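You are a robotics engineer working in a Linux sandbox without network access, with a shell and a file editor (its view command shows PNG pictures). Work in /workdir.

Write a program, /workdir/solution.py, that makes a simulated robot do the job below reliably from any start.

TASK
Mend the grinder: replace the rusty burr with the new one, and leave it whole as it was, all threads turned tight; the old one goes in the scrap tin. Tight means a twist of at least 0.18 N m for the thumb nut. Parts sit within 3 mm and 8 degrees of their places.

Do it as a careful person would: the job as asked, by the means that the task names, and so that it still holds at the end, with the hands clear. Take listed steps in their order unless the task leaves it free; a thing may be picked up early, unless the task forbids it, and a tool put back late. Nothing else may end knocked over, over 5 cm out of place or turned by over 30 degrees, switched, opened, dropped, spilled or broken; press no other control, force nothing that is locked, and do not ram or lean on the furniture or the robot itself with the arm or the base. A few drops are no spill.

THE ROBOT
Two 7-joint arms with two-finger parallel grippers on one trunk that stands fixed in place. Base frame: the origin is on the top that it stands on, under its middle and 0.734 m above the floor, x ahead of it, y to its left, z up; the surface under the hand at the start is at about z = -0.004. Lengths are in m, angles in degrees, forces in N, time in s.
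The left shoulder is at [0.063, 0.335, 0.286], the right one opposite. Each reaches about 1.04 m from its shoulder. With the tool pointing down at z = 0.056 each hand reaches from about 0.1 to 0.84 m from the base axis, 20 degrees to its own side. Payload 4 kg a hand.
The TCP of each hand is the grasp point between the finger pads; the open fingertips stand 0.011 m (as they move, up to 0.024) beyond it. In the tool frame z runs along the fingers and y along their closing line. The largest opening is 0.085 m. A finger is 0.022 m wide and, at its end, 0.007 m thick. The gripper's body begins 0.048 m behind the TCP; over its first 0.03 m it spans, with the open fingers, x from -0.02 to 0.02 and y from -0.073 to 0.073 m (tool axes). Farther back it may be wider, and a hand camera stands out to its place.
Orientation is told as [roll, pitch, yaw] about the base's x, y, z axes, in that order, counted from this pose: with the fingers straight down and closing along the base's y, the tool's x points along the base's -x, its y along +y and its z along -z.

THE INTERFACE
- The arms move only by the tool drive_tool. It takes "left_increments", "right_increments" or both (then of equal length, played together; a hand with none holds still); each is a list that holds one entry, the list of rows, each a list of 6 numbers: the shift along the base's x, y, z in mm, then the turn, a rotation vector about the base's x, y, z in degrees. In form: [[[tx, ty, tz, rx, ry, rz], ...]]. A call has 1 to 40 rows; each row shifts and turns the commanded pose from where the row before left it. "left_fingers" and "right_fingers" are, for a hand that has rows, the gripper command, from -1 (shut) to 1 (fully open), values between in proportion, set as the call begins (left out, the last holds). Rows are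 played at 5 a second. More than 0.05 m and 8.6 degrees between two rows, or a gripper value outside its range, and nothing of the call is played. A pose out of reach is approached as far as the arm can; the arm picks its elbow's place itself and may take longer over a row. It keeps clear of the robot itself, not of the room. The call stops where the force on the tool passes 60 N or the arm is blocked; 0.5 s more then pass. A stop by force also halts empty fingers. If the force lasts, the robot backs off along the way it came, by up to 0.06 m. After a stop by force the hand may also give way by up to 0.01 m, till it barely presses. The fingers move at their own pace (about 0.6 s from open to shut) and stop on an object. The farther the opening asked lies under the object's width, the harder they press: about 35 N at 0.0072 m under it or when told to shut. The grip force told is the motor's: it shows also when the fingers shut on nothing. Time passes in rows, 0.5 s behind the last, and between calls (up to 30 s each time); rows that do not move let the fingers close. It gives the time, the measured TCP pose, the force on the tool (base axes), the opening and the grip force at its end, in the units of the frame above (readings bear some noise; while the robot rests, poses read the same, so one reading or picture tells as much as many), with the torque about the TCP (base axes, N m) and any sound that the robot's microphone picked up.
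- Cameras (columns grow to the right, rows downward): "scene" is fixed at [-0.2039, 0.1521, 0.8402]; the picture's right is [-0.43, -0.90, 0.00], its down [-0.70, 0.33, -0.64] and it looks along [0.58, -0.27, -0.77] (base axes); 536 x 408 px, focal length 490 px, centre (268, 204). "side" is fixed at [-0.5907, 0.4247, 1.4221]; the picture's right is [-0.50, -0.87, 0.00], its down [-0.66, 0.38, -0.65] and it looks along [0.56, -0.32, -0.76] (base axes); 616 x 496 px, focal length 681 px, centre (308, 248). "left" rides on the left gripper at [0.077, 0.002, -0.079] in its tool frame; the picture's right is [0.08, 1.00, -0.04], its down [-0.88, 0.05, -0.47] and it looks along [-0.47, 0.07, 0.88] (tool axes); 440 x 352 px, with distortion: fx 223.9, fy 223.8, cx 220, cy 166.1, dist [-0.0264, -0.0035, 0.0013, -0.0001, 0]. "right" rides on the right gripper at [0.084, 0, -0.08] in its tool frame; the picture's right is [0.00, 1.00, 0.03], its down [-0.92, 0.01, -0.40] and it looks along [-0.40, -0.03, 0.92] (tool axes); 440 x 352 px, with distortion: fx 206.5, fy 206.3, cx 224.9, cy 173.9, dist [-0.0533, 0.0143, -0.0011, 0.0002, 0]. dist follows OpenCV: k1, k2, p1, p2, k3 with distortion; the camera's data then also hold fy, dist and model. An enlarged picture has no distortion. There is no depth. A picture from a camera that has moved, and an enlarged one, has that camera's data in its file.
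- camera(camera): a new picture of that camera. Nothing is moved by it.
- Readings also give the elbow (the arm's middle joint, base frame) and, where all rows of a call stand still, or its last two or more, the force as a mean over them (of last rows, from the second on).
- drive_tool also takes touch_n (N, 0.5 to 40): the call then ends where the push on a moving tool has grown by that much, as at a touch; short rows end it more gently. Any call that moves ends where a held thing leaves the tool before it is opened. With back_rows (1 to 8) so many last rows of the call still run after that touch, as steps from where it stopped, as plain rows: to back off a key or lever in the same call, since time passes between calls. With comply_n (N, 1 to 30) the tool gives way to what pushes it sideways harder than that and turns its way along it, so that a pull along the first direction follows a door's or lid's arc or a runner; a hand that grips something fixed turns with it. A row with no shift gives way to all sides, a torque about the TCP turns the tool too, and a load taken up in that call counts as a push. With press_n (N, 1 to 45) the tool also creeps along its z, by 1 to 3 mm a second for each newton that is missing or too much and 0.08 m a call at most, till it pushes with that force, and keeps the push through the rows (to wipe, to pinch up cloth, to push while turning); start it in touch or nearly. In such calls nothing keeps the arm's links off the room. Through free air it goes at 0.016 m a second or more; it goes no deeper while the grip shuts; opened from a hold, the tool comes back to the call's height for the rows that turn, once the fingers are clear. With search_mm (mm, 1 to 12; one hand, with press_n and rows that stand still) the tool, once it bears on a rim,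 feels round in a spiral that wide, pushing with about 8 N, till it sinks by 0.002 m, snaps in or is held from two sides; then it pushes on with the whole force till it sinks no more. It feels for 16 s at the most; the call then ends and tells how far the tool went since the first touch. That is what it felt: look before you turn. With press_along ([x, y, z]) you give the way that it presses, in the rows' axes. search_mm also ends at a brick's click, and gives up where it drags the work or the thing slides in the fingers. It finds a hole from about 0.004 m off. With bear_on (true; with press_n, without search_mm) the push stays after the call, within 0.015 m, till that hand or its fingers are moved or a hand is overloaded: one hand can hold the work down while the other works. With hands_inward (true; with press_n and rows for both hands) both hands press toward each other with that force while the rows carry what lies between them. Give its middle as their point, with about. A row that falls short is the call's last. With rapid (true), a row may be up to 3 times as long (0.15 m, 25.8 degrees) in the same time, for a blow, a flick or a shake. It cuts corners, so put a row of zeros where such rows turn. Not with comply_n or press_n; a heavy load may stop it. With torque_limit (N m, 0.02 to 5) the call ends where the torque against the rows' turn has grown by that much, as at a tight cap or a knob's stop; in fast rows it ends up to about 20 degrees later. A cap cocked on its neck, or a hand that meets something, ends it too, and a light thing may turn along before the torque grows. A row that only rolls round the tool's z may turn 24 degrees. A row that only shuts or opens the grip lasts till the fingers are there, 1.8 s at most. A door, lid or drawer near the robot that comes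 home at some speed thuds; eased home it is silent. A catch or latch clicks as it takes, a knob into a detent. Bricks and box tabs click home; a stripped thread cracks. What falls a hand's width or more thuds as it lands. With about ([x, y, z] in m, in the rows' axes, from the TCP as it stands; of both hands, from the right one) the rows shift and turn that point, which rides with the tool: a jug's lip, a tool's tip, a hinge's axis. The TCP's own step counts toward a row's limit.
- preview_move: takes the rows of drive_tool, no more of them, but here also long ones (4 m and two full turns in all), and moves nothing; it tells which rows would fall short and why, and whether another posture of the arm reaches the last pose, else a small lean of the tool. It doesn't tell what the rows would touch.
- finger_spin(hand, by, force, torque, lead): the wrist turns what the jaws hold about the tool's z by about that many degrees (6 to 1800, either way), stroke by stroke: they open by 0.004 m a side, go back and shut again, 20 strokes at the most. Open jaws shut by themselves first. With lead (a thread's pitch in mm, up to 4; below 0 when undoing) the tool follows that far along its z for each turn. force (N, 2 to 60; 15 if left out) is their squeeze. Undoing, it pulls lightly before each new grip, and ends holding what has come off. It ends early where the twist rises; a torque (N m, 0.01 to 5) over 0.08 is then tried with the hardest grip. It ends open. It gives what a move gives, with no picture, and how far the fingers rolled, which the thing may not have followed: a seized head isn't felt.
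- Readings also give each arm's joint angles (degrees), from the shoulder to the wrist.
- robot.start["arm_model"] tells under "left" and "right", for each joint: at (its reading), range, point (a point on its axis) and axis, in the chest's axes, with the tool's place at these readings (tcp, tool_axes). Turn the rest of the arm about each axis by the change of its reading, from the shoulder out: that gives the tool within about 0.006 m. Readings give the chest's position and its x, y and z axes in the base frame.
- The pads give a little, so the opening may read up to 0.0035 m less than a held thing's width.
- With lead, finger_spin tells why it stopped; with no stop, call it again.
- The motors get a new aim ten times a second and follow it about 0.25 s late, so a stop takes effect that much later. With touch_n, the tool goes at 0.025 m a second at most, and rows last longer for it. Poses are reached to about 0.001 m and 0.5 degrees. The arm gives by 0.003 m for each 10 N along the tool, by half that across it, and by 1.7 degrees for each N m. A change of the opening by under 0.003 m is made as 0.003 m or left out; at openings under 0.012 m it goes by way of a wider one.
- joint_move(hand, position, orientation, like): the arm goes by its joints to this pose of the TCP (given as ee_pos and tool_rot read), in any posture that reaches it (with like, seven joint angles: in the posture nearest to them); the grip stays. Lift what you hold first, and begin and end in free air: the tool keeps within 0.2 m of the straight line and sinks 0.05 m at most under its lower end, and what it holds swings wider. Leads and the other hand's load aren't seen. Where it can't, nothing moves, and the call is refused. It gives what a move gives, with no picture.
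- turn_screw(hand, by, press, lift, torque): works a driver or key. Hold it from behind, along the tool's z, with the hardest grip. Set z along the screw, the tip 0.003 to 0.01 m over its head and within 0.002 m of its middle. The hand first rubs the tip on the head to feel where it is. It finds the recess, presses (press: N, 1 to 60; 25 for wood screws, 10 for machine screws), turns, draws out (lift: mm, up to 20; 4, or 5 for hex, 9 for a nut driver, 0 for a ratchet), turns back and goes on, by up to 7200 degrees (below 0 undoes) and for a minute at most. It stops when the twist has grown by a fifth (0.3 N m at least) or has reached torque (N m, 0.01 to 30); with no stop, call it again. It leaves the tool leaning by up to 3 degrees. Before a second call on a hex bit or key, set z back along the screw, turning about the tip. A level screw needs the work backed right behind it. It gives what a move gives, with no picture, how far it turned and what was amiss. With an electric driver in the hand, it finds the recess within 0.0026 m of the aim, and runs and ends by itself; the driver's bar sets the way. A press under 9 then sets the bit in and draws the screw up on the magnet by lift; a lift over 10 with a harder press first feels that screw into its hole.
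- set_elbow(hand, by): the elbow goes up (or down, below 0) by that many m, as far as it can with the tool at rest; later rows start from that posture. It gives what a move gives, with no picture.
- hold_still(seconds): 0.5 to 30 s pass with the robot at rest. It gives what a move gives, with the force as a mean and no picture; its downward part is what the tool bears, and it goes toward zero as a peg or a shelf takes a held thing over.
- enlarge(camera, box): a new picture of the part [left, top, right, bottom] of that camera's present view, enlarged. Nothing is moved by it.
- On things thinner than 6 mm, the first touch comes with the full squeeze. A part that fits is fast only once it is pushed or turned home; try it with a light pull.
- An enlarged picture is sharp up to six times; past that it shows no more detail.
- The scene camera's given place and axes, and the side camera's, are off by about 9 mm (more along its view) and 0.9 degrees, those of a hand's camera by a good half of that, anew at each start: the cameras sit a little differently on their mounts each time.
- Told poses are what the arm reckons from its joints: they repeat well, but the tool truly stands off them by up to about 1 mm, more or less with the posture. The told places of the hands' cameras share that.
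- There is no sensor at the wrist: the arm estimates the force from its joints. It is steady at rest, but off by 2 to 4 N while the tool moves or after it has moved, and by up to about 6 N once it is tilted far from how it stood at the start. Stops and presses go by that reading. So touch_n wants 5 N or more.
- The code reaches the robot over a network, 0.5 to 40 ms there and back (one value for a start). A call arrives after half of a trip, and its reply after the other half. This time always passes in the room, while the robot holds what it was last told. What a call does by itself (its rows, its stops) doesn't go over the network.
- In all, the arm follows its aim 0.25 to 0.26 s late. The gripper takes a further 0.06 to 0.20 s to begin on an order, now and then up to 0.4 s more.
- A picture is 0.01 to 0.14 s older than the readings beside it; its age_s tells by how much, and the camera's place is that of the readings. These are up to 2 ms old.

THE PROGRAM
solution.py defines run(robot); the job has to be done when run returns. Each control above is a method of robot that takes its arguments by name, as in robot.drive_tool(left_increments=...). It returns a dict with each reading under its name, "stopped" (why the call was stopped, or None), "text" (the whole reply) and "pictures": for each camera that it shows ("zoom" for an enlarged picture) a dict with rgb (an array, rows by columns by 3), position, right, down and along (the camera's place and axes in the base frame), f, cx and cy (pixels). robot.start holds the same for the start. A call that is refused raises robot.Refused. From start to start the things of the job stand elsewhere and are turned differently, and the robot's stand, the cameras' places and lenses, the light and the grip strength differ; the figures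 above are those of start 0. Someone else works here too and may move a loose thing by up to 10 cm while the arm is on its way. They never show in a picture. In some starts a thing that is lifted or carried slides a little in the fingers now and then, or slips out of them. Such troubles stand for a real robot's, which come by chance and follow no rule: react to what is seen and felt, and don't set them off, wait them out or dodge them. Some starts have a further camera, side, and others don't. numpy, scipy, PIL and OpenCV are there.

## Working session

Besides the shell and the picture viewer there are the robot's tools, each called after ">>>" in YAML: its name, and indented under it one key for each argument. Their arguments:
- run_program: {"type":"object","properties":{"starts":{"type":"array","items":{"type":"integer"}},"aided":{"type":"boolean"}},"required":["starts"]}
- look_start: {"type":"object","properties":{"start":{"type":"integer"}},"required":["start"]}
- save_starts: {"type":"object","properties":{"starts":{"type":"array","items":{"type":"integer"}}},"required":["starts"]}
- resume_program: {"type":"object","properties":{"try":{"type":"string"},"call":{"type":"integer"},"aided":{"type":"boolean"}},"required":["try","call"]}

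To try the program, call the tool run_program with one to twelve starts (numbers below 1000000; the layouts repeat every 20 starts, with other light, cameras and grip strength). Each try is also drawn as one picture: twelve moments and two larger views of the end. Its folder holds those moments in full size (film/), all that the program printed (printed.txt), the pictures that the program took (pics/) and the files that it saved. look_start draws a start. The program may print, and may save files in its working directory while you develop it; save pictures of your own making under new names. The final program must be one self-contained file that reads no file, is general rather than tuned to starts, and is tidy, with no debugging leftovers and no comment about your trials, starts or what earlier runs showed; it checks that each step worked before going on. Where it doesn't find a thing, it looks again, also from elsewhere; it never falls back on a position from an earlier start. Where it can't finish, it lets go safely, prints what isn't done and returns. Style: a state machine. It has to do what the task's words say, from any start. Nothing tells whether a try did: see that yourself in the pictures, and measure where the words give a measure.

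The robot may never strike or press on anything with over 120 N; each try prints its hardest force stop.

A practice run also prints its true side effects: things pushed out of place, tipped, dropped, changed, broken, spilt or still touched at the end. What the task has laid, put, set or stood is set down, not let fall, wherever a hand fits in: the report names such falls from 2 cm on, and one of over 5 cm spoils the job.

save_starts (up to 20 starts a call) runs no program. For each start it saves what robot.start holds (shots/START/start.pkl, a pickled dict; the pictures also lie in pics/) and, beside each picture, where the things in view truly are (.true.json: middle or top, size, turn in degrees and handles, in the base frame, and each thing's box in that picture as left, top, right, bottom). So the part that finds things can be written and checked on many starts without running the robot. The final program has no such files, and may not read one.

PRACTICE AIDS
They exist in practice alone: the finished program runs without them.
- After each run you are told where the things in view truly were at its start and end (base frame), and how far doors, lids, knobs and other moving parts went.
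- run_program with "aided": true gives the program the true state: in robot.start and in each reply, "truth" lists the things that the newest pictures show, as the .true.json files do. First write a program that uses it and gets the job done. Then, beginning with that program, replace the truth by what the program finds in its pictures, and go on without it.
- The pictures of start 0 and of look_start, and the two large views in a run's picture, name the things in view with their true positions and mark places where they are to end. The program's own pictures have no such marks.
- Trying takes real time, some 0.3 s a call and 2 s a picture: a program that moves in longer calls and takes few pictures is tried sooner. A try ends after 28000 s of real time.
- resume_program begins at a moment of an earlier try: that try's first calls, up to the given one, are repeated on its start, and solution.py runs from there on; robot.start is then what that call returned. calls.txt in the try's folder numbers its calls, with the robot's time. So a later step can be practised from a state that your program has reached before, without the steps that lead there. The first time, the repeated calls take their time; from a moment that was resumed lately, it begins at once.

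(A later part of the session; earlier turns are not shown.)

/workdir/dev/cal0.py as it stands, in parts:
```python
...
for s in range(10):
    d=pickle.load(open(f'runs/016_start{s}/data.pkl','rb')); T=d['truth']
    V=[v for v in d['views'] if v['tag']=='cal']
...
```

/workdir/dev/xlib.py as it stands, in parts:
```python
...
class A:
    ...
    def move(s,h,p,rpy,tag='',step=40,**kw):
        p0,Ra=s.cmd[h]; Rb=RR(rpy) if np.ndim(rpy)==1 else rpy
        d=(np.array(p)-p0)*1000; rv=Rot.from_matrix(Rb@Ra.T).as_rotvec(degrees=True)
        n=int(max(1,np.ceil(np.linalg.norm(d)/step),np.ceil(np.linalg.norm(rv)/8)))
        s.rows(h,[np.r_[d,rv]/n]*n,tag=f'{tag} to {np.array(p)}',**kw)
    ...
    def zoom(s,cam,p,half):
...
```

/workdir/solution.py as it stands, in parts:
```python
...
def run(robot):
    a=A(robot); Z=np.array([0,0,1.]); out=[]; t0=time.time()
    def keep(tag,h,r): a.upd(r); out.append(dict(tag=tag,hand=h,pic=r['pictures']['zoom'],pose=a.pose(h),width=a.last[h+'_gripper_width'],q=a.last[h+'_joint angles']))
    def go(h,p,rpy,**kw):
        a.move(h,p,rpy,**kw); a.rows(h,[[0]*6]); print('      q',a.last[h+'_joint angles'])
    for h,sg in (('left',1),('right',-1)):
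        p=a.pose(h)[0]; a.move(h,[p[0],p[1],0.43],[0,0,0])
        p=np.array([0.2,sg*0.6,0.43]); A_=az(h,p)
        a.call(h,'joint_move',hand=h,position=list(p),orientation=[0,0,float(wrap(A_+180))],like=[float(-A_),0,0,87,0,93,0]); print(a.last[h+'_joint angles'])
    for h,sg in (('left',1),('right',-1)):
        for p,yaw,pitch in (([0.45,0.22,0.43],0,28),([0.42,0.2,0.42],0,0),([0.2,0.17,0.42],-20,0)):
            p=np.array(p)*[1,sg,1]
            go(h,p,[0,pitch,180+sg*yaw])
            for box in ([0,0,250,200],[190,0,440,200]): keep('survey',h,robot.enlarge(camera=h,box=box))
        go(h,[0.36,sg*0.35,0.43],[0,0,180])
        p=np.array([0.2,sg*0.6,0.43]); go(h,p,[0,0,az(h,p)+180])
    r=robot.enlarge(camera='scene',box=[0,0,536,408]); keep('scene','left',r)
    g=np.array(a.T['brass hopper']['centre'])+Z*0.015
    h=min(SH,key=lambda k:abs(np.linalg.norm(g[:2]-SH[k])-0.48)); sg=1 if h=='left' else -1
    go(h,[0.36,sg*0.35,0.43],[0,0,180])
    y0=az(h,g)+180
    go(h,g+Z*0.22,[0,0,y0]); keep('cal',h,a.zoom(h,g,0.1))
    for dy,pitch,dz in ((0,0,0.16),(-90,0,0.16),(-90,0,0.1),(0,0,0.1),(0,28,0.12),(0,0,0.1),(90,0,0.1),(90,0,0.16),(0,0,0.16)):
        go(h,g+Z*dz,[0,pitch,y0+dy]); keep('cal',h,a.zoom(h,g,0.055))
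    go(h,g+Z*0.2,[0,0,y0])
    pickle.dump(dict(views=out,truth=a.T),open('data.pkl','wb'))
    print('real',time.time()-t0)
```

```bash
cd /workdir; tail -5 runs/008_start0/calls.txt | cut -c1-150; tail -12 runs/008_start0/printed.txt | cut -c1-260; grep -h TRUE runs/00{6,7}_start0/printed.txt | cut -c1-170 | tail -12
```

```text
135 334.8 s drive_tool
136 336.4 s drive_tool
137 340.2 s drive_tool
138 341.4 s drive_tool
139 343.2 s drive_tool
  File "solution.py", line 26, in run
    a.zoom('left',tin,0.06); a.tr('rusty burr')
    ~~~~~~^^^^^^^^^^^^^^^^^
  File "/workdir/dev/xlib.py", line 46, in zoom
    r=s.r.enlarge(camera=cam,box=[int(u-k*1.25),int(v-k),int(u+k*1.25),int(v+k)]); s.upd(r); return r
           ~~~~~~~~~~~~^^
Refused: 467 is not a number from 0 to 352
   TRUE {'name': 'thumb nut', 'centre': [0.202, -0.016, 0.222], 'size': [0.025, 0.025, 0.018], 'yaw': -78.0, 'tilt': 1, 'foot_top_z': [0.213, 0.232]}
   TRUE {'name': 'thumb nut', 'centre': [0.301, 0.179, 0.005], 'size': [0.025, 0.025, 0.018], 'yaw': -78.0, 'tilt': 0, 'foot_top_z': [-0.004, 0.014]}
   TRUE {'name': 'grinder crank', 'centre': [0.223, -0.048, 0.197], 'size': [0.099, 0.022, 0.03], 'yaw': -58.0, 'tilt': 4, 'foot_top_z': [0.178, 0.215]}
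   TRUE {'name': 'grinder crank', 'centre': [0.329, 0.09, 0.011], 'size': [0.099, 0.022, 0.03], 'yaw': -91.0, 'tilt': 0, 'foot_top_z': [-0.004, 0.027]}
   TRUE {'name': 'grinder crank', 'centre': [0.329, 0.09, 0.011], 'size': [0.099, 0.022, 0.03], 'yaw': -91.0, 'tilt': 0, 'foot_top_z': [-0.004, 0.027]}
   TRUE {'name': 'brass hopper', 'centre': [0.201, -0.014, 0.129], 'size': [0.085, 0.085, 0.078], 'yaw': -57.0, 'tilt': 0, 'foot_top_z': [0.09, 0.168]}
   TRUE {'name': 'grinder base', 'centre': [0.201, -0.014, 0.088], 'size': [0.127, 0.127, 0.184], 'yaw': -57.0, 'tilt': 0, 'foot_top_z': [-0.004, 0.181]}
   TRUE {'name': 'brass hopper', 'centre': [0.2, -0.015, 0.241], 'size': [0.085, 0.085, 0.078], 'yaw': -57.0, 'tilt': 0, 'foot_top_z': [0.201, 0.28]}
   TRUE {'name': 'grinder base', 'centre': [0.201, -0.014, 0.088], 'size': [0.127, 0.127, 0.184], 'yaw': -57.0, 'tilt': 0, 'foot_top_z': [-0.004, 0.181]}
   TRUE {'name': 'brass hopper', 'centre': [0.38, 0.249, 0.035], 'size': [0.085, 0.085, 0.078], 'yaw': -57.0, 'tilt': 0, 'foot_top_z': [-0.004, 0.075]}
```

```bash
cd /workdir; cat > src/00_head.py <<'E'
"""Mend the coffee grinder: swap its rusty burr for the new one.

A state machine (class Job) takes the thumb nut, the crank and the hopper off, lays the
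rusty burr in the scrap tin, and builds the grinder up again with the new burr.  Every part
is measured in the hand camera's pictures, by fitting its edges, just before it is gripped,
while it is held, and after it is let go.  Lengths are in m and angles in degrees, unless
said otherwise; a pose is a 4 x 4 matrix.
"""
import itertools
from functools import cached_property

import cv2
import numpy as np
from scipy.spatial.transform import Rotation

MM = 0.001
X, Y, Z = np.eye(3)


# ---------------------------------------------------------------- poses

def pose(at=(0, 0, 0), axes=np.eye(3)):
    result = np.eye(4)
    result[:3, :3], result[:3, 3] = axes, at
    return result


def turn(axis, angle):
    return Rotation.from_rotvec(np.asarray(axis, float) * angle, degrees=True).as_matrix()


def turn_between(a, b):
    """The rotation vector that takes pose a's axes to pose b's."""
    return Rotation.from_matrix(b[:3, :3] @ a[:3, :3].T).as_rotvec(degrees=True)


def upright(at, yaw=0.0):
    return pose(at, turn(Z, yaw))


def shifted(frame, by):
    return pose(frame[:3, 3] + by, frame[:3, :3])


def inverse(frame):
    return pose(-frame[:3, :3].T @ frame[:3, 3], frame[:3, :3].T)


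def carry(frame, points):
    return np.asarray(points) @ frame[:3, :3].T + frame[:3, 3]


def norm(vectors):
    return np.linalg.norm(vectors, axis=-1)


def unit(vectors):
    return vectors / np.maximum(norm(vectors), 1e-12)[..., None]


def bearing(vector):
    return np.degrees(np.arctan2(vector[1], vector[0]))


def yaw_of(frame):
    return bearing(frame[:3, 0])


def tilt_of(frame):
    return np.degrees(np.arccos(np.clip(frame[2, 2], -1, 1)))


def wrap(angle, period=360.0):
    return (angle + period / 2) % period - period / 2


def grid(*axes):
    return np.stack(np.meshgrid(*axes, indexing="ij"), -1).reshape(-1, len(axes))


def span(half, step):
    return np.arange(-round(half / step), round(half / step) + 1) * step
E
cat > src/10_shapes.py <<'E'
# ---------------------------------------------------------------- shapes (given in mm)

class Lathe:
    """A solid of revolution, from its closed (radius, height) outline."""

    def __init__(self, outline, rings, sides, x=0.0):
        self.outline = np.array(outline, float) * MM
        self.rings, self.sides, self.centre = rings, sides, X * x * MM
        cells = np.round(self.outline / (0.1 * MM)).astype(np.int32) + 8
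        mask = cv2.fillPoly(np.zeros(cells.max(0)[::-1] + 8, np.uint8), [cells], 1)
        mask[:, :8] = mask[:, 8:9]
        self.mask = cv2.erode(mask, np.ones((7, 7), np.uint8)) > 0

    def holds(self, points):
        points = points - self.centre
        cells = (np.stack([points[..., 2], norm(points[..., :2])], -1) / (0.1 * MM)).astype(int) + 8
        cells = np.clip(cells, 0, np.array(self.mask.shape) - 1)
        return self.mask[cells[..., 0], cells[..., 1]]

    def edges(self, eye, step):
        for radius, height in self.outline[self.rings]:
            angle = np.linspace(0, 2 * np.pi, max(16, int(2 * np.pi * radius / step)), endpoint=False)
            out = np.c_[np.cos(angle), np.sin(angle), 0 * angle]
            yield self.centre + radius * out + height * Z, np.cross(Z, out)
        eye = eye - self.centre
        for side in self.sides:
            (r0, z0), (r1, z1) = self.outline[side:side + 2]
            cosine = (r0 + (r1 - r0) * (eye[2] - z0) / (z1 - z0)) / max(norm(eye[:2]), 1e-9)
            for sign in (-1, 1) if abs(cosine) < 0.95 else ():
                out = turn(Z, bearing(eye) + sign * np.degrees(np.arccos(cosine)))[:, 0]
                yield line(self.centre + r0 * out + z0 * Z, self.centre + r1 * out + z1 * Z, step)


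class Bar:
    """A box from corner low to corner high, turned about z."""

    def __init__(self, low, high, yaw=0.0):
        self.low, self.high, self.axes = np.array(low) * MM, np.array(high) * MM, turn(Z, yaw)

    def holds(self, points):
        points = points @ self.axes
        return np.all((points > self.low + 0.3 * MM) & (points < self.high - 0.3 * MM), -1)

    def edges(self, eye, step):
        for y, z in itertools.product(*zip(self.low[1:], self.high[1:])):
            yield line(self.axes @ [self.low[0], y, z], self.axes @ [self.high[0], y, z], step)


def line(a, b, step):
    count = max(2, int(norm(b - a) / step))
    return a + np.outer((np.arange(count) + 0.5) / count, b - a), np.tile(unit(b - a), (count, 1))


NUT = [Lathe([(3, 0), (12.2, 0), (12.2, 15), (7, 18.4), (0, 18.4), (0, 14), (3, 14)], [0, 1, 2], [1])]
CRANK = [Lathe([(0, 0), (10.1, 0), (10.1, 11.5), (0, 11.5)], [1, 2], [1]),
         Lathe([(0, 12), (10.8, 12), (10.8, 28), (7, 31), (0, 31)], [1, 2], [1], x=80),
         Bar((8, -6.5, 0), (85, 6.5, 5))]
HOPPER = [Lathe([(21, 0), (24, 0), (24, 20), (43.35, 56), (40.3, 56), (21, 20)], [0, 3, 4], [2]),
          Lathe([(5.2, 40), (9.6, 40), (9.6, 80), (5.2, 80)], [2, 3], [1]),
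          *(Bar((10, -2.6, 44), (34, 2.6, 50), yaw) for yaw in (90, 210, 330))]
BURR = [Lathe([(5.3, 0), (17.3, 0), (17.3, 3), (10.8, 24), (8.6, 24), (8.6, 38.5), (5.3, 38.5)],
              [0, 2, 3, 4, 5, 6], [2, 4])]
BASE = [Lathe([(25.5, 85), (29.7, 85), (29.7, 93), (25.5, 93)], [1, 2, 3], []),
        Lathe([(0, 85), (4.6, 85), (4.6, 165), (3, 165), (3, 177), (3, 187), (2, 188.3), (0, 188.3)],
              [6], [1, 4])]
E
cat > src/20_vision.py <<'E'
# ---------------------------------------------------------------- vision

class Body:
    """A shape at a pose and a scale."""

    def __init__(self, shape, frame, scale=1.0):
        self.shape, self.frame, self.scale = shape, frame, scale

    def local(self, points):
        return carry(inverse(self.frame), points) / self.scale

    def holds(self, points):
        points = self.local(points)
        return np.any([solid.holds(points) for solid in self.shape], 0)

    def edges(self, eye, others=(), step=1.2 * MM):
        """The points and directions of the edges that an eye sees past the other bodies."""
        found = [edge for solid in self.shape for edge in solid.edges(self.local(eye), step)]
        points = carry(self.frame, np.vstack([edge[0] for edge in found]) * self.scale)
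        along = np.vstack([edge[1] for edge in found]) @ self.frame[:3, :3].T
        rays = points[:, None] + unit(eye - points)[:, None] * np.geomspace(0.6 * MM, 0.1, 60)[:, None]
        seen = ~np.any([body.holds(rays).any(1) for body in (self, *others)], 0)
        return points[seen], along[seen]


class View:
    """An undistorted picture.  fix is its camera's shared correction: shift, then turn (rad)."""

    def __init__(self, picture, fix, fingers=()):
        self.rgb, self.f, self.fix, self.fingers = picture["rgb"], picture["f"], fix, list(fingers)
        self.centre = np.array([picture["cx"], picture["cy"]]) - 0.5
        self.size = np.array(self.rgb.shape[1::-1])
        self.told = pose(picture["position"], np.array([picture[k] for k in ("right", "down", "along")]).T)

    @property
    def frame(self):
        return self.told @ pose(self.fix[:3], Rotation.from_rotvec(-self.fix[3:]).as_matrix())

    @property
    def eye(self):
        return self.frame[:3, 3]

    def project(self, points):
        points = carry(inverse(self.frame), points)
        return points[..., :2] / np.maximum(points[..., 2:], 1e-3) * self.f + self.centre

    def onto(self, pixels, height):
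        """Where the pixels' rays meet a level plane."""
        flat = (np.asarray(pixels, float) - self.centre) / self.f
        rays = np.concatenate([flat, np.ones_like(flat[..., :1])], -1) @ self.frame[:3, :3].T
        return self.eye + rays * (height - self.eye[2]) / np.minimum(rays[..., 2:], -1e-3)

    def shows(self, pixels, border=2):
        return np.all((pixels >= border) & (pixels < self.size - 1 - border), -1)

    def normals(self, points, along):
        return unit(self.project(points + 1e-4 * along) - self.project(points))[:, ::-1] * [1, -1]

    @cached_property
    def smooth(self):
        return cv2.GaussianBlur(np.sqrt((self.rgb.astype(np.float32) + 10) * 245), (0, 0), 0.9)

    @cached_property
    def slopes(self):
        dx, dy = (cv2.Sobel(self.smooth, cv2.CV_32F, *order) for order in ((1, 0), (0, 1)))
        channel = np.hypot(dx, dy).argmax(2)[..., None]
        return [np.take_along_axis(slope, channel, 2)[..., 0] for slope in (dx, dy)]

    @cached_property
    def grain(self):
        """The slope, in grey levels a pixel, that grain and wood figure reach."""
        return max(1.2, 2.5 * np.percentile(np.hypot(*self.slopes), 35) / 8)

    @cached_property
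    def edge_distance(self):
        """For each of eight directions, the pixels' distance from the nearest such edge."""
        dx, dy = self.slopes
        edge = cv2.Canny(dx.astype(np.int16), dy.astype(np.int16), 8 * self.grain, 16 * self.grain,
                         L2gradient=True) > 0
        angle = np.degrees(np.arctan2(dy, dx))
        return np.array([cv2.distanceTransform((~edge | (abs(wrap(angle - 22.5 * k, 180)) > 22)).astype(np.uint8),
                                               cv2.DIST_L2, 3) for k in range(8)])

    def match(self, body, shifts, slack, others=(), step=2.5 * MM):
        """How well the body's edges lie on the picture's, from 0 to 1, for each shift."""
        points, along = body.edges(self.eye, [*others, *self.fingers], step)
        if len(points) < 8:
            return np.zeros(len(shifts))
        normals = self.normals(points, along)
        kind = np.round(bearing(normals.T) / 22.5).astype(int) % 8
        slack = max(1.8, slack * self.f / norm(body.frame[:3, 3] - self.eye))
        scores = []
        for some in np.array_split(shifts, len(shifts) // 4000 + 1):
            pixels = self.project(points + some[:, None])
            u, v = np.clip(np.round(pixels), 0, self.size - 1).astype(int).transpose(2, 0, 1)
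            near = np.maximum(0, 1 - self.edge_distance[kind, v, u] / slack)
            scores.append((near * self.shows(pixels)).mean(1))
        return np.concatenate(scores)

    def edge_offsets(self, pixels, normals, reach):
        """The distance along each normal to the best edge, and whether there is one."""
        steps = span(reach + 1, 0.5)
        u, v = (pixels[:, None] + steps[:, None] * normals[:, None]).astype(np.float32).transpose(2, 0, 1)
        dx, dy = (cv2.remap(slope, u, v, cv2.INTER_CUBIC) / 8 for slope in self.slopes)
        across = abs(dx * normals[:, :1] + dy * normals[:, 1:])
        before, here, after = across[:, :-2], across[:, 1:-1], across[:, 2:]
        peak = (here >= before) & (here > after) & (here > self.grain) & (here > 0.8 * np.hypot(dx, dy)[:, 1:-1])
        worth = peak * np.sqrt(here) * np.exp(-(steps[1:-1] / reach) ** 2)
        best = np.arange(len(pixels)), worth.argmax(1)
        fine = 0.25 * (after - before)[best] / np.maximum((2 * here - before - after)[best], 1e-6)
        return steps[1:-1][best[1]] + fine, peak[best] & self.shows(pixels)


def refine(views, body, shift, tilt, others=(), scale=0.0, camera=False, reaches=(6, 4, 3, 2, 2, 2)):
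    """Fit the body to the edges in the views; give the share of its edges that were found.

    shift and tilt (3 x 3, or 3 spreads along the base's axes) and scale tell how far it may be
    from where it was given.  With camera, the views' shared correction is fitted as well.
    """
    spread = np.zeros((13, 13))
    spread[:3, :3] = shift if np.ndim(shift) == 2 else np.diag(shift)
    spread[3:6, 3:6] = np.radians(tilt if np.ndim(tilt) == 2 else np.diag(tilt))
    spread[6:, 6:] = np.diag([scale] + [6 * MM * camera] * 3 + [0.01 * camera] * 3)
    total, share = np.zeros(13), 0.0
    for reach in reaches:
        rows, gaps, count = [], [], 0
        for view in views:
            points, along = body.edges(view.eye, [*others, *view.fingers])
            if len(points) < 8:
                continue
            normals, pixels = view.normals(points, along), view.project(points)
            gap, found = view.edge_offsets(pixels, normals, reach)
            seen = carry(inverse(view.frame), points)
            pull = np.c_[normals, -(normals * seen[:, :2]).sum(1) / seen[:, 2]] * view.f / seen[:, 2:]
            world, arm = pull @ view.frame[:3, :3].T, points - body.frame[:3, 3]
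            rows.append(np.c_[world, np.cross(arm, world), (world * arm).sum(1), -pull, np.cross(seen, pull)][found])
            gaps.append(gap[found])
            count += max(view.shows(pixels).sum(), 0.6 * len(points))
        if sum(map(len, gaps)) < 12:
            return 0.0
        rows, gaps, step = np.vstack(rows) @ spread, np.concatenate(gaps), np.zeros(13)
        for _ in range(5):
            weighted = rows.T / (1 + ((gaps - rows @ step) / (0.3 * reach)) ** 2) / 2
            step = np.linalg.solve(weighted @ rows + np.eye(13), weighted @ gaps - total)
        total += step
        change = spread @ step
        body.frame = pose(body.frame[:3, 3] + change[:3],
                          Rotation.from_rotvec(change[3:6]).as_matrix() @ body.frame[:3, :3])
        body.scale *= 1 + change[6]
        views[0].fix += change[7:]
        share = (abs(gaps - rows @ step) < 1.3).sum() / count
    return share
E
cat > dev/build.py <<'E'
import glob,sys
src='\n\n'.join(open(f).read() for f in sorted(glob.glob('/workdir/src/*.py')))
open('/workdir/dev/main.py','w').write(src)
if len(sys.argv)>1:
    extra='' if sys.argv[1]=='final' else '\n\n'+open('/workdir/dev/'+sys.argv[1]).read()
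    open('/workdir/solution.py','w').write(src+extra)
E
cat > dev/viz.py <<'E'
import sys; sys.path.insert(0,'/workdir/dev')
from main import *
import json,pickle,glob
np.set_printoptions(precision=2,suppress=True,linewidth=200)
def load(path,fix,fingers=()):
    p=json.load(open(path+'.json')); p['rgb']=cv2.imread(path+'.png')[:,:,::-1].copy(); return View(p,fix,fingers)
def overlay(view,bodies,others=(),k=2,label=None):
    im=cv2.resize(np.ascontiguousarray(view.rgb[:,:,::-1]),None,fx=k,fy=k,interpolation=cv2.INTER_CUBIC)
    for b in bodies:
        P,_=b.edges(view.eye,[o for o in [*bodies,*others,*view.fingers] if o is not b])
        for u in (view.project(P)+.5)*k-.5: cv2.circle(im,tuple(np.clip(np.round(u*16),-1e6,1e6).astype(int).tolist()),14,(0,255,0),-1,cv2.LINE_AA,4)
    if label: cv2.putText(im,label,(4,18),0,0.55,(255,255,0),2)
    return im
def sheet(ims,cols,path='/tmp/m.png'):
    h=max(i.shape[0] for i in ims); w=max(i.shape[1] for i in ims)
    S=np.zeros((h*((len(ims)+cols-1)//cols),w*cols,3),np.uint8)
    for n,i in enumerate(ims): S[n//cols*h:n//cols*h+i.shape[0],n%cols*w:n%cols*w+i.shape[1]]=i
    cv2.imwrite(path,S)
E
python dev/build.py; cat > /tmp/t1.py <<'E'
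import sys; sys.path.insert(0,'/workdir/dev')
from viz import *
fix=np.r_[np.array([3.06,1.11,6.69])*MM,np.radians([.09,.03,.13])]; s=.979; zt=-.0037
R='/workdir/runs/'
ims=[]
for f,shape,at,yaw in (('006_start0/pics/075_zoom',NUT,(.3015,.1795,zt),0),('006_start0/pics/101_zoom',CRANK,(.330,.130,zt),-91),('007_start0/pics/127_zoom',HOPPER,(.3805,.2495,zt),-57),('010_start0/pics/170_zoom',BURR,(.2485,.0985,zt),0),('007_start0/pics/130_zoom',BASE,(.2018,-.0136,zt),-57),('007_start0/pics/134_zoom',BASE,(.2018,-.0136,zt),-57)):
    v=load(R+f,fix); b=Body(shape,upright(at,yaw),s)
    sh=grid(span(.003,.0005),span(.003,.0005),[0]); sc=v.match(b,sh,.001); b.frame=shifted(b.frame,sh[sc.argmax()])
    q=refine([v],b,[.003,.003,0],[0,0,3]); print(f,sc.max(),q,(b.frame[:3,3]-at)*1000)
    ims.append(overlay(v,[b]+([Body(BURR,shifted(b.frame,Z*.085*s),s)] if shape is BASE else []),k=1.5))
sheet(ims,3)
E
python /tmp/t1.py
```

```text
006_start0/pics/075_zoom 0.7523945114269448 0.7058823529411765 [-0.3  -0.97  0.  ]
006_start0/pics/101_zoom 0.6763763667404491 0.7454068241469817 [-0.02 -0.09  0.  ]
007_start0/pics/127_zoom 0.7563740437558903 0.9467532467532468 [-0.81 -0.04  0.  ]
010_start0/pics/170_zoom 0.6227890014360231 0.5854545454545454 [-0.49  0.14  0.  ]
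007_start0/pics/130_zoom 0.6278293466137469 0.844758064516129 [-0.52  0.21  0.  ]
007_start0/pics/134_zoom 0.5103473 0.8296460176991151 [-0.24  0.37  0.  ]
```

View /tmp/m.png

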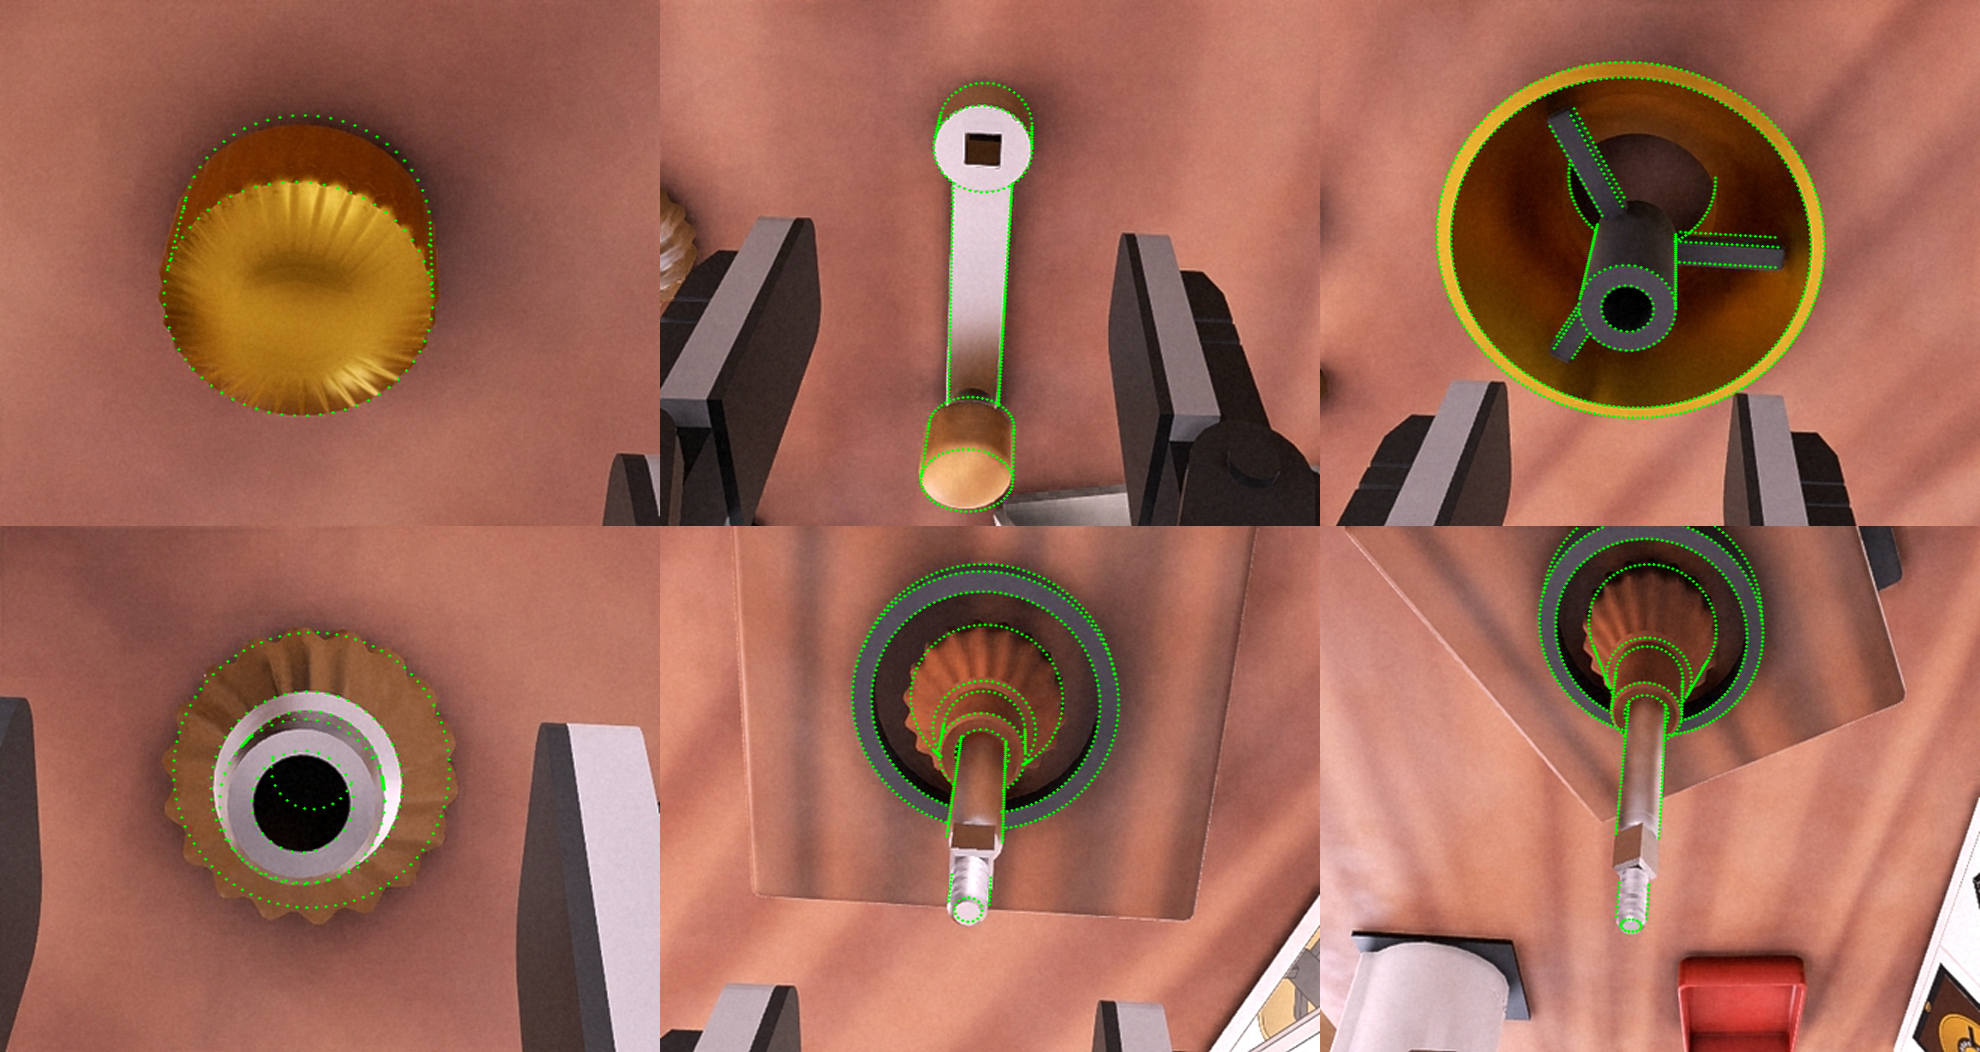

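```bash
cd /workdir; cat > solution.py <<'E'
import sys; sys.path.insert(0,'/workdir/dev')
from xlib import *
def run(robot):
    a=A(robot); a.show=lambda *x,**k:None; h='left'; Z=np.array([0,0,1.])
    g=np.array([.2015,-.0138,0]); b=np.array([.248,.0985,0])
    d=np.array([np.cos(np.radians(33)),np.sin(np.radians(33)),0])
    a.move(h,[.36,.2,.42],[0,0,100]); a.move(h,[.34,.12,.36],[0,-40,213])
    a.move(h,g+d*.12+Z*.17,[0,-45,213]); a.rows(h,[[0]*6]); print(a.last['left_tool_rot'],a.last['left_ee_pos'])
    a.zoom(h,g+Z*.172,.025); a.zoom(h,g+Z*.12,.05); a.zoom(h,g+[.0425,-.0654,.172],.025)
    a.move(h,g+d*.14+Z*.11,[0,-45,213]); a.rows(h,[[0]*6]); a.zoom(h,g+Z*.11,.04)
    a.move(h,b+d*.1+Z*.11,[0,-45,213])
    a.move(h,b+d*.06+Z*.05,[0,-45,213]); a.rows(h,[[0]*6]); a.zoom(h,b+Z*.015,.026)
    a.move(h,b+d*.06+Z*.15,[0,-45,213])
E
```

```text
(no output)
```

>>> run_program:
  starts: [0]
  aided: true

```text
start 0: the program ran to its end; ended at 15 s after 16 calls; force stops 0; side effects: none; picture: runs/017_start0/film.png
truly, at the start (base frame, m): grinder base middle [0.201, -0.014, 0.088], turned -57.0 degrees; burr middle [0.248, 0.098, 0.015], turned -84.0 degrees; brass hopper middle [0.201, -0.014, 0.118], turned -57.0 degrees; grinder crank middle [0.223, -0.048, 0.173], turned -57.0 degrees; thumb nut middle [0.201, -0.014, 0.178], turned -57.0 degrees; rusty burr middle [0.201, -0.014, 0.098], turned -57.0 degrees; scrap top [0.273, -0.336, 0.0], turned -83.0 degrees; grinder leaflet middle [0.467, -0.178, 0.129], turned -80.0 degrees; scrap tin middle [0.273, -0.336, 0.008], turned -83.0 degrees
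truly, at the end (base frame, m): grinder base middle [0.201, -0.014, 0.088], turned -57.0 degrees; burr middle [0.248, 0.098, 0.015], turned -84.0 degrees; brass hopper middle [0.201, -0.014, 0.118], turned -57.0 degrees; grinder crank middle [0.223, -0.048, 0.173], turned -57.0 degrees; thumb nut middle [0.201, -0.014, 0.178], turned -57.0 degrees; rusty burr middle [0.201, -0.014, 0.098], turned -57.0 degrees; scrap top [0.273, -0.336, 0.0], turned -83.0 degrees; grinder leaflet middle [0.467, -0.178, 0.129], turned -80.0 degrees; scrap tin middle [0.273, -0.336, 0.008], turned -83.0 degrees
[0.0, -44.7, -146.9] [0.3024, 0.0522, 0.1699]
```

```bash
cd /workdir; cat > /tmp/t2.py <<'E'
import sys; sys.path.insert(0,'/workdir/dev')
from viz import *
fix=np.r_[np.array([3.06,1.11,6.69])*MM,np.radians([.09,.03,.13])]; s=.979; zt=-.0037
fs=sorted(glob.glob('/workdir/runs/017_start0/pics/*zoom.png')); ims=[]
g=np.array([.2016,-.0135,zt])
def side(v,o,half,z0,z1,k):
    d=unit((v.eye-o)*[1,1,0]); r=np.cross(Z,d)
    a=np.arange(-half,half,1/k); z=np.arange(z1,z0,-1/k)
    P=o+s*MM*(a[None,:,None]*r+z[:,None,None]*Z); uv=v.project(P).astype(np.float32)
    im=cv2.remap(np.ascontiguousarray(v.rgb[:,:,::-1]),uv[...,0],uv[...,1],cv2.INTER_CUBIC); im=(255*(im/255)**.65).astype(np.uint8)
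    st=5 if k>8 else 10
    for zz in range(int(np.ceil(z0/st))*st,int(z1),st):
        for aa in range(-int(half/st)*st,int(half),st): cv2.circle(im,(int((aa+half)*k),int((z1-zz)*k)),1,(0,255,0),-1)
        cv2.putText(im,str(zz),(0,int((z1-zz)*k)+4),0,.4,(255,255,0),1)
    print(np.degrees(np.arctan2(v.eye[2]-o[2]-(z0+z1)/2*MM,norm((v.eye-o)[:2]))))
    return im
V=[load(f[:-4],fix) for f in fs]
ims=[side(V[0],g,20,158,200,12),side(V[1],g,50,76,170,5.3),side(V[2],g+turn(Z,-57)@X*.08*s,20,158,200,12),side(V[3],g,50,76,170,5.3),side(V[4],np.array([.248,.0986,zt]),22,-2,40,12)]
sheet(ims,3)
E
python /tmp/t2.py
```

```text
-0.9454545324341905
13.115291153029883
-0.8981585463612365
-1.8945067689086976
12.391605289665314
```

View /tmp/m.png

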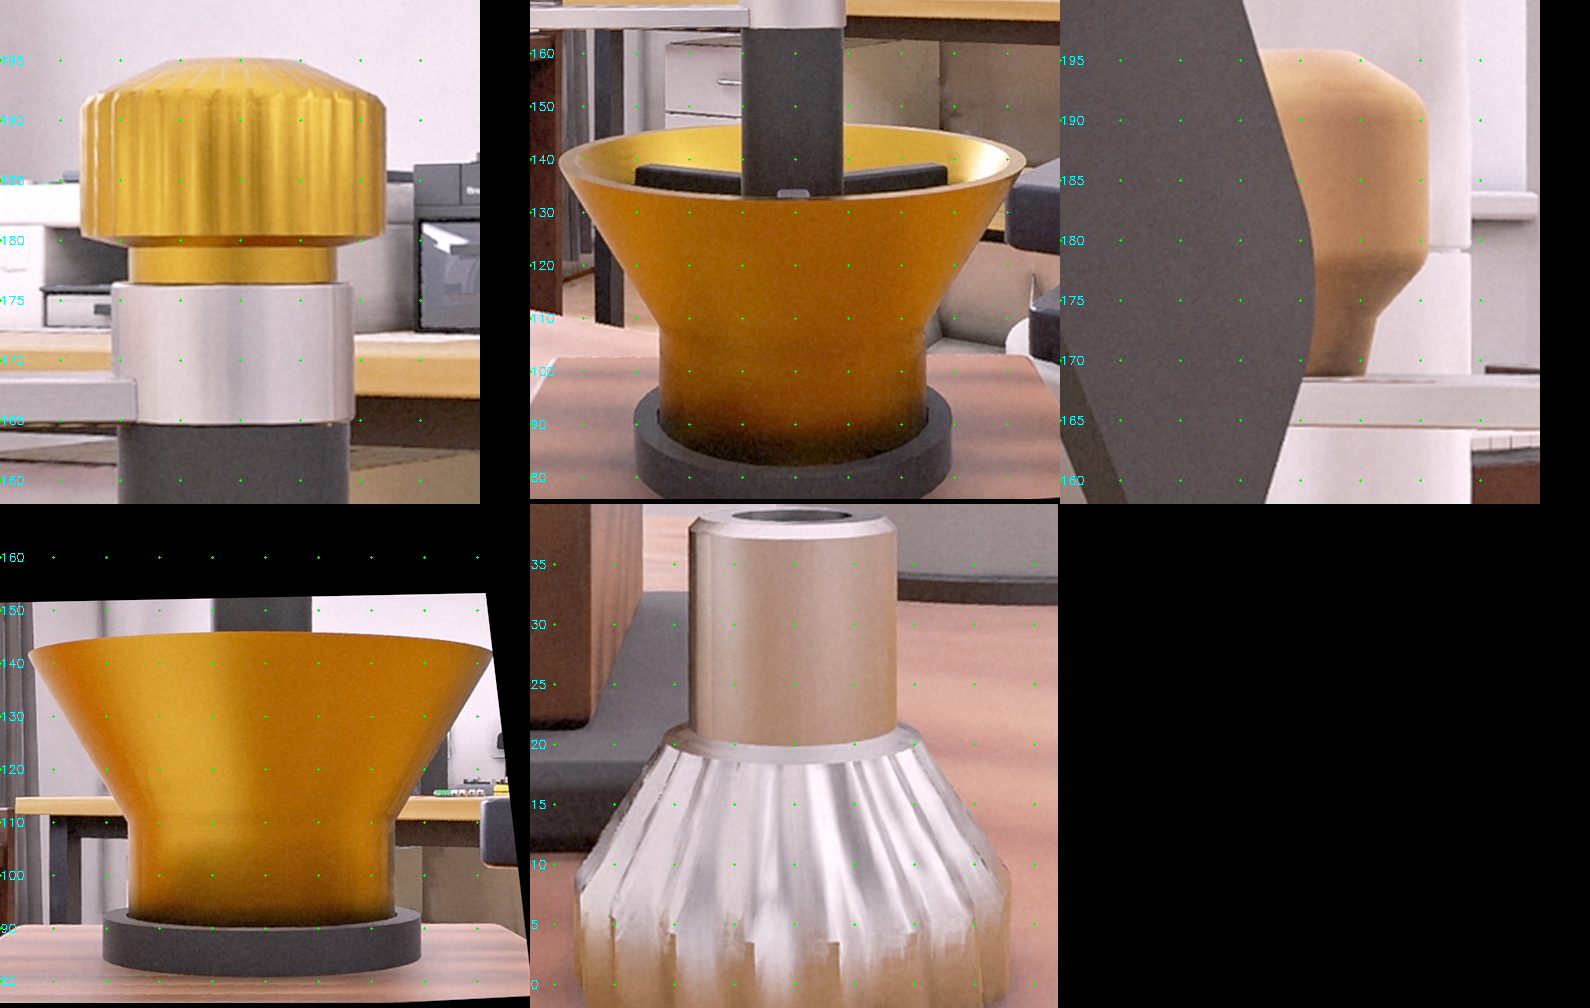

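```bash
cd /workdir; cat > /tmp/t3.py <<'E'
import sys; sys.path.insert(0,'/workdir/dev')
from viz import *
L=pickle.load(open('dev/layouts.pkl','rb'))
ims=[]
for s in range(10):
    d=pickle.load(open(f'runs/016_start{s}/data.pkl','rb')); T=d['truth']
    V=[View(v['pic'],np.zeros(6)) for v in d['views'] if v['tag']=='survey']
    row=[]
    for n,half in (('burr',.03),('scrap tin',.08),('brass hopper',.08),('grinder leaflet',.25)):
        p=np.array(T[n]['centre']); best=sorted(V,key=lambda v:-min(v.project(p).min(),(v.size-v.project(p)).min()))
        cnt=sum(bool(v.shows(v.project(p),15)) for v in V)
        for v in best[:2 if n=='burr' else 1]:
            k=half*v.f/norm(p-v.eye); u=v.project(p)
            M=np.array([[k/75,0,u[0]-k],[0,k/75,u[1]-k]])
            im=cv2.warpAffine(np.ascontiguousarray(v.rgb[:,:,::-1]),M,(150,150),flags=cv2.INTER_CUBIC|cv2.WARP_INVERSE_MAP); cv2.putText(im,f'{s}:{cnt}',(2,12),0,.45,(0,255,0)); row.append(im)
    ims.append(np.vstack(row))
sheet(ims,10)
E
python /tmp/t3.py
```

```text
Traceback (most recent call last):
  File "/tmp/t3.py", line 10, in <module>
    p=np.array(T[n]['centre']); best=sorted(V,key=lambda v:-min(v.project(p).min(),(v.size-v.project(p)).min()))
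               ~^^^
KeyError: 'scrap tin'
```

View /tmp/m.png

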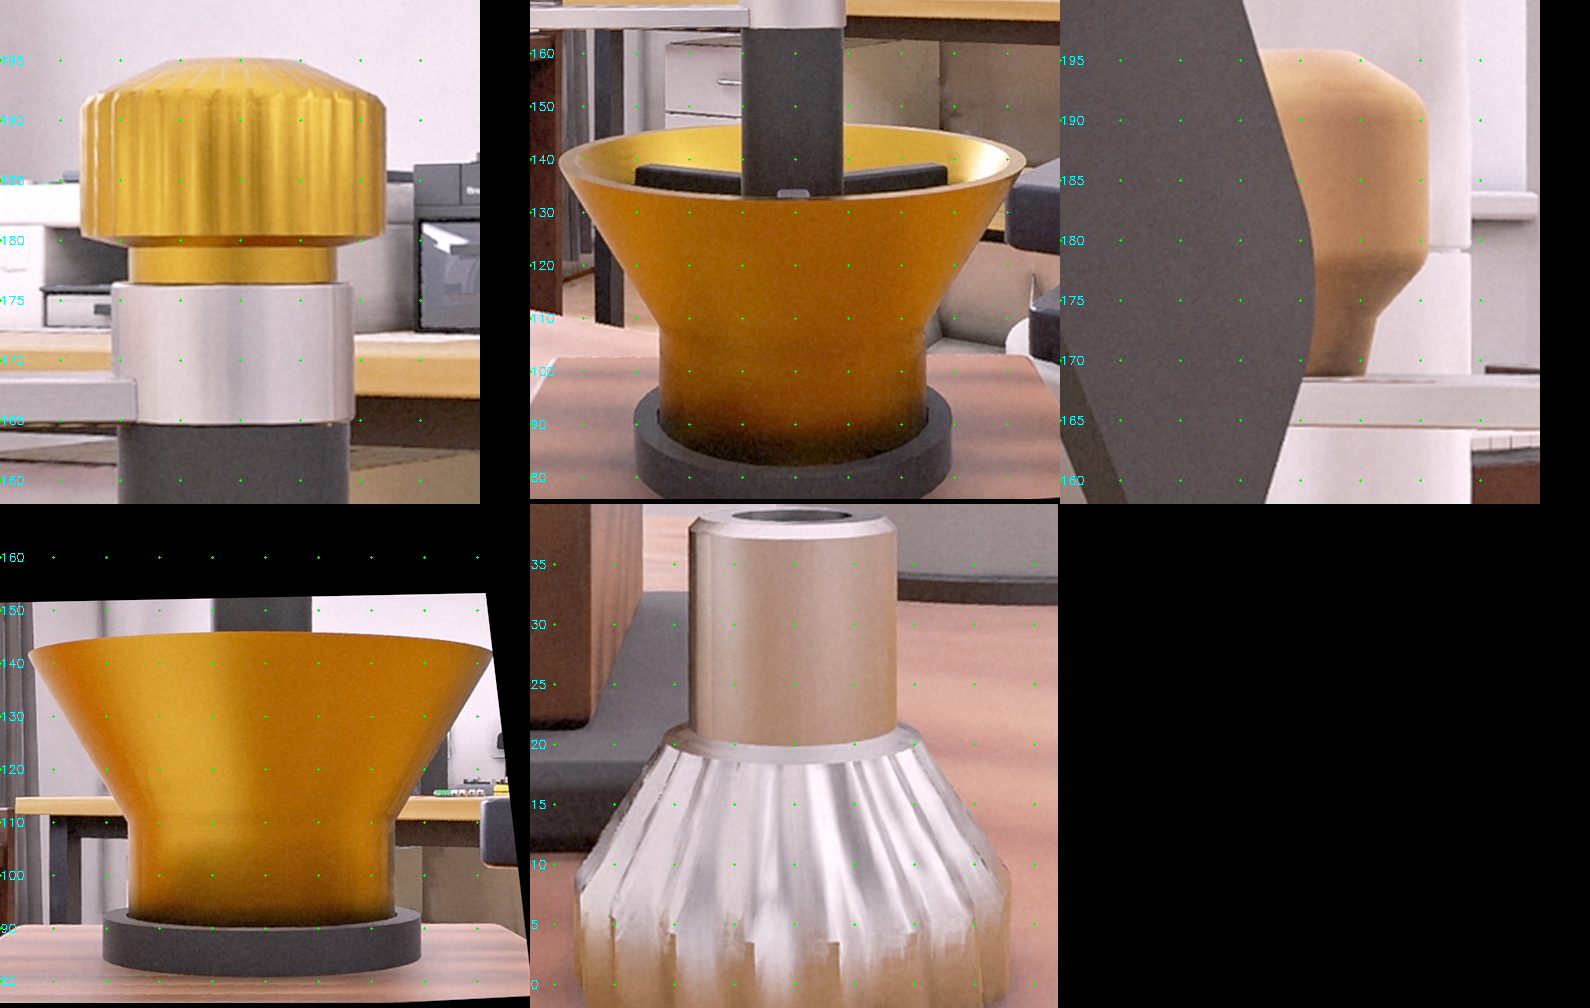

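```bash
cd /workdir; rm /tmp/m.png; python - <<'E'
import pickle,numpy as np
L=pickle.load(open('dev/layouts.pkl','rb'))
for s in range(20):
    if s<10:
        T=pickle.load(open(f'runs/016_start{s}/data.pkl','rb'))['truth']; L[s].update(T)
    T=L[s]; f=lambda n:(T[n].get('centre',T[n].get('top'))[:2]+[int(T[n]['yaw'])]) if n in T else None
    print(s,'G',f('grinder base'),'B',f('burr'),'T',f('scrap tin') or ('?',f('scrap')),'L',f('grinder leaflet'))
pickle.dump(L,open('dev/layouts.pkl','wb'))
E
sed -i "s/p=np.array(T\[n\]\['centre'\])/p=np.array(T[n]['centre'] if n in T else T['scrap']['top'] if 'scrap' in T else [0,0,0.])/" /tmp/t3.py; python /tmp/t3.py
```

```text
0 G [0.201, -0.014, -57] B [0.248, 0.098, -84] T [0.273, -0.336, -83] L [0.467, -0.178, -80]
1 G [0.246, 0.026, -131] B [0.238, 0.226, -54] T [0.25, -0.194, -60] L [0.52, 0.006, -91]
2 G [0.469, 0.017, 111] B [0.431, -0.191, 81] T [0.407, 0.19, 79] L [0.207, -0.016, 100]
3 G [0.603, 0.042, 94] B [0.478, -0.188, 86] T [0.429, 0.215, 86] L [0.204, 0.016, 89]
4 G [0.44, -0.045, 62] B [0.438, -0.226, 78] T [0.482, 0.235, 92] L [0.188, 0.024, 79]
5 G [0.055, 0.193, -77] B [0.163, 0.274, -90] T [0.147, -0.106, -108] L [0.458, 0.008, -87]
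6 G [0.211, -0.025, 63] B [0.114, -0.172, 104] T [0.022, 0.195, 63] L [-0.199, 0.037, 85]
7 G [0.488, 0.008, 118] B [0.482, -0.125, 87] T [0.38, 0.268, 89] L [0.196, -0.003, 100]
8 G [0.35, -0.223, 31] B [0.262, -0.068, 5] T ('?', [0.73, -0.093, 19]) L [0.415, 0.194, 15]
9 G [0.483, 0.172, 158] B [0.669, 0.047, 136] T [0.216, 0.088, -175] L [0.421, -0.209, 167]
10 G [0.489, 0.054, 153] B [0.724, 0.053, -157] T [0.315, 0.108, -177] L [0.587, -0.21, 159]
11 G [0.235, -0.039, -75] B [0.179, 0.259, -89] T [0.165, -0.207, -97] L [0.485, -0.001, -109]
12 G [0.188, -0.133, -104] B [0.193, 0.151, -75] T [0.226, -0.319, -86] L [0.489, -0.087, -76]
13 G [0.263, 0.1, -81] B [0.187, 0.254, -102] T [0.213, -0.169, -80] L [0.519, 0.039, -93]
14 G [0.557, 0.024, 86] B [0.418, -0.26, 69] T [0.398, 0.195, 92] L [0.217, 0.014, 88]
15 G [0.229, -0.022, -90] B [0.186, 0.217, -97] T ('?', [0.168, -0.199, -105]) L [0.47, 0.069, -97]
16 G [0.169, -0.081, -127] B [0.201, 0.167, -63] T ('?', [0.186, -0.269, -74]) L [0.487, 0.024, -106]
17 G [0.21, -0.077, -97] B [0.207, 0.181, -76] T [0.205, -0.25, -78] L [0.427, 0.031, -99]
18 G [0.054, -0.188, -104] B [0.234, 0.109, -106] T [0.222, -0.338, -83] L [0.468, -0.098, -107]
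19 G [0.204, -0.018, -48] B [0.18, 0.234, -104] T [0.166, -0.192, -88] L [0.423, -0.035, -91]
```

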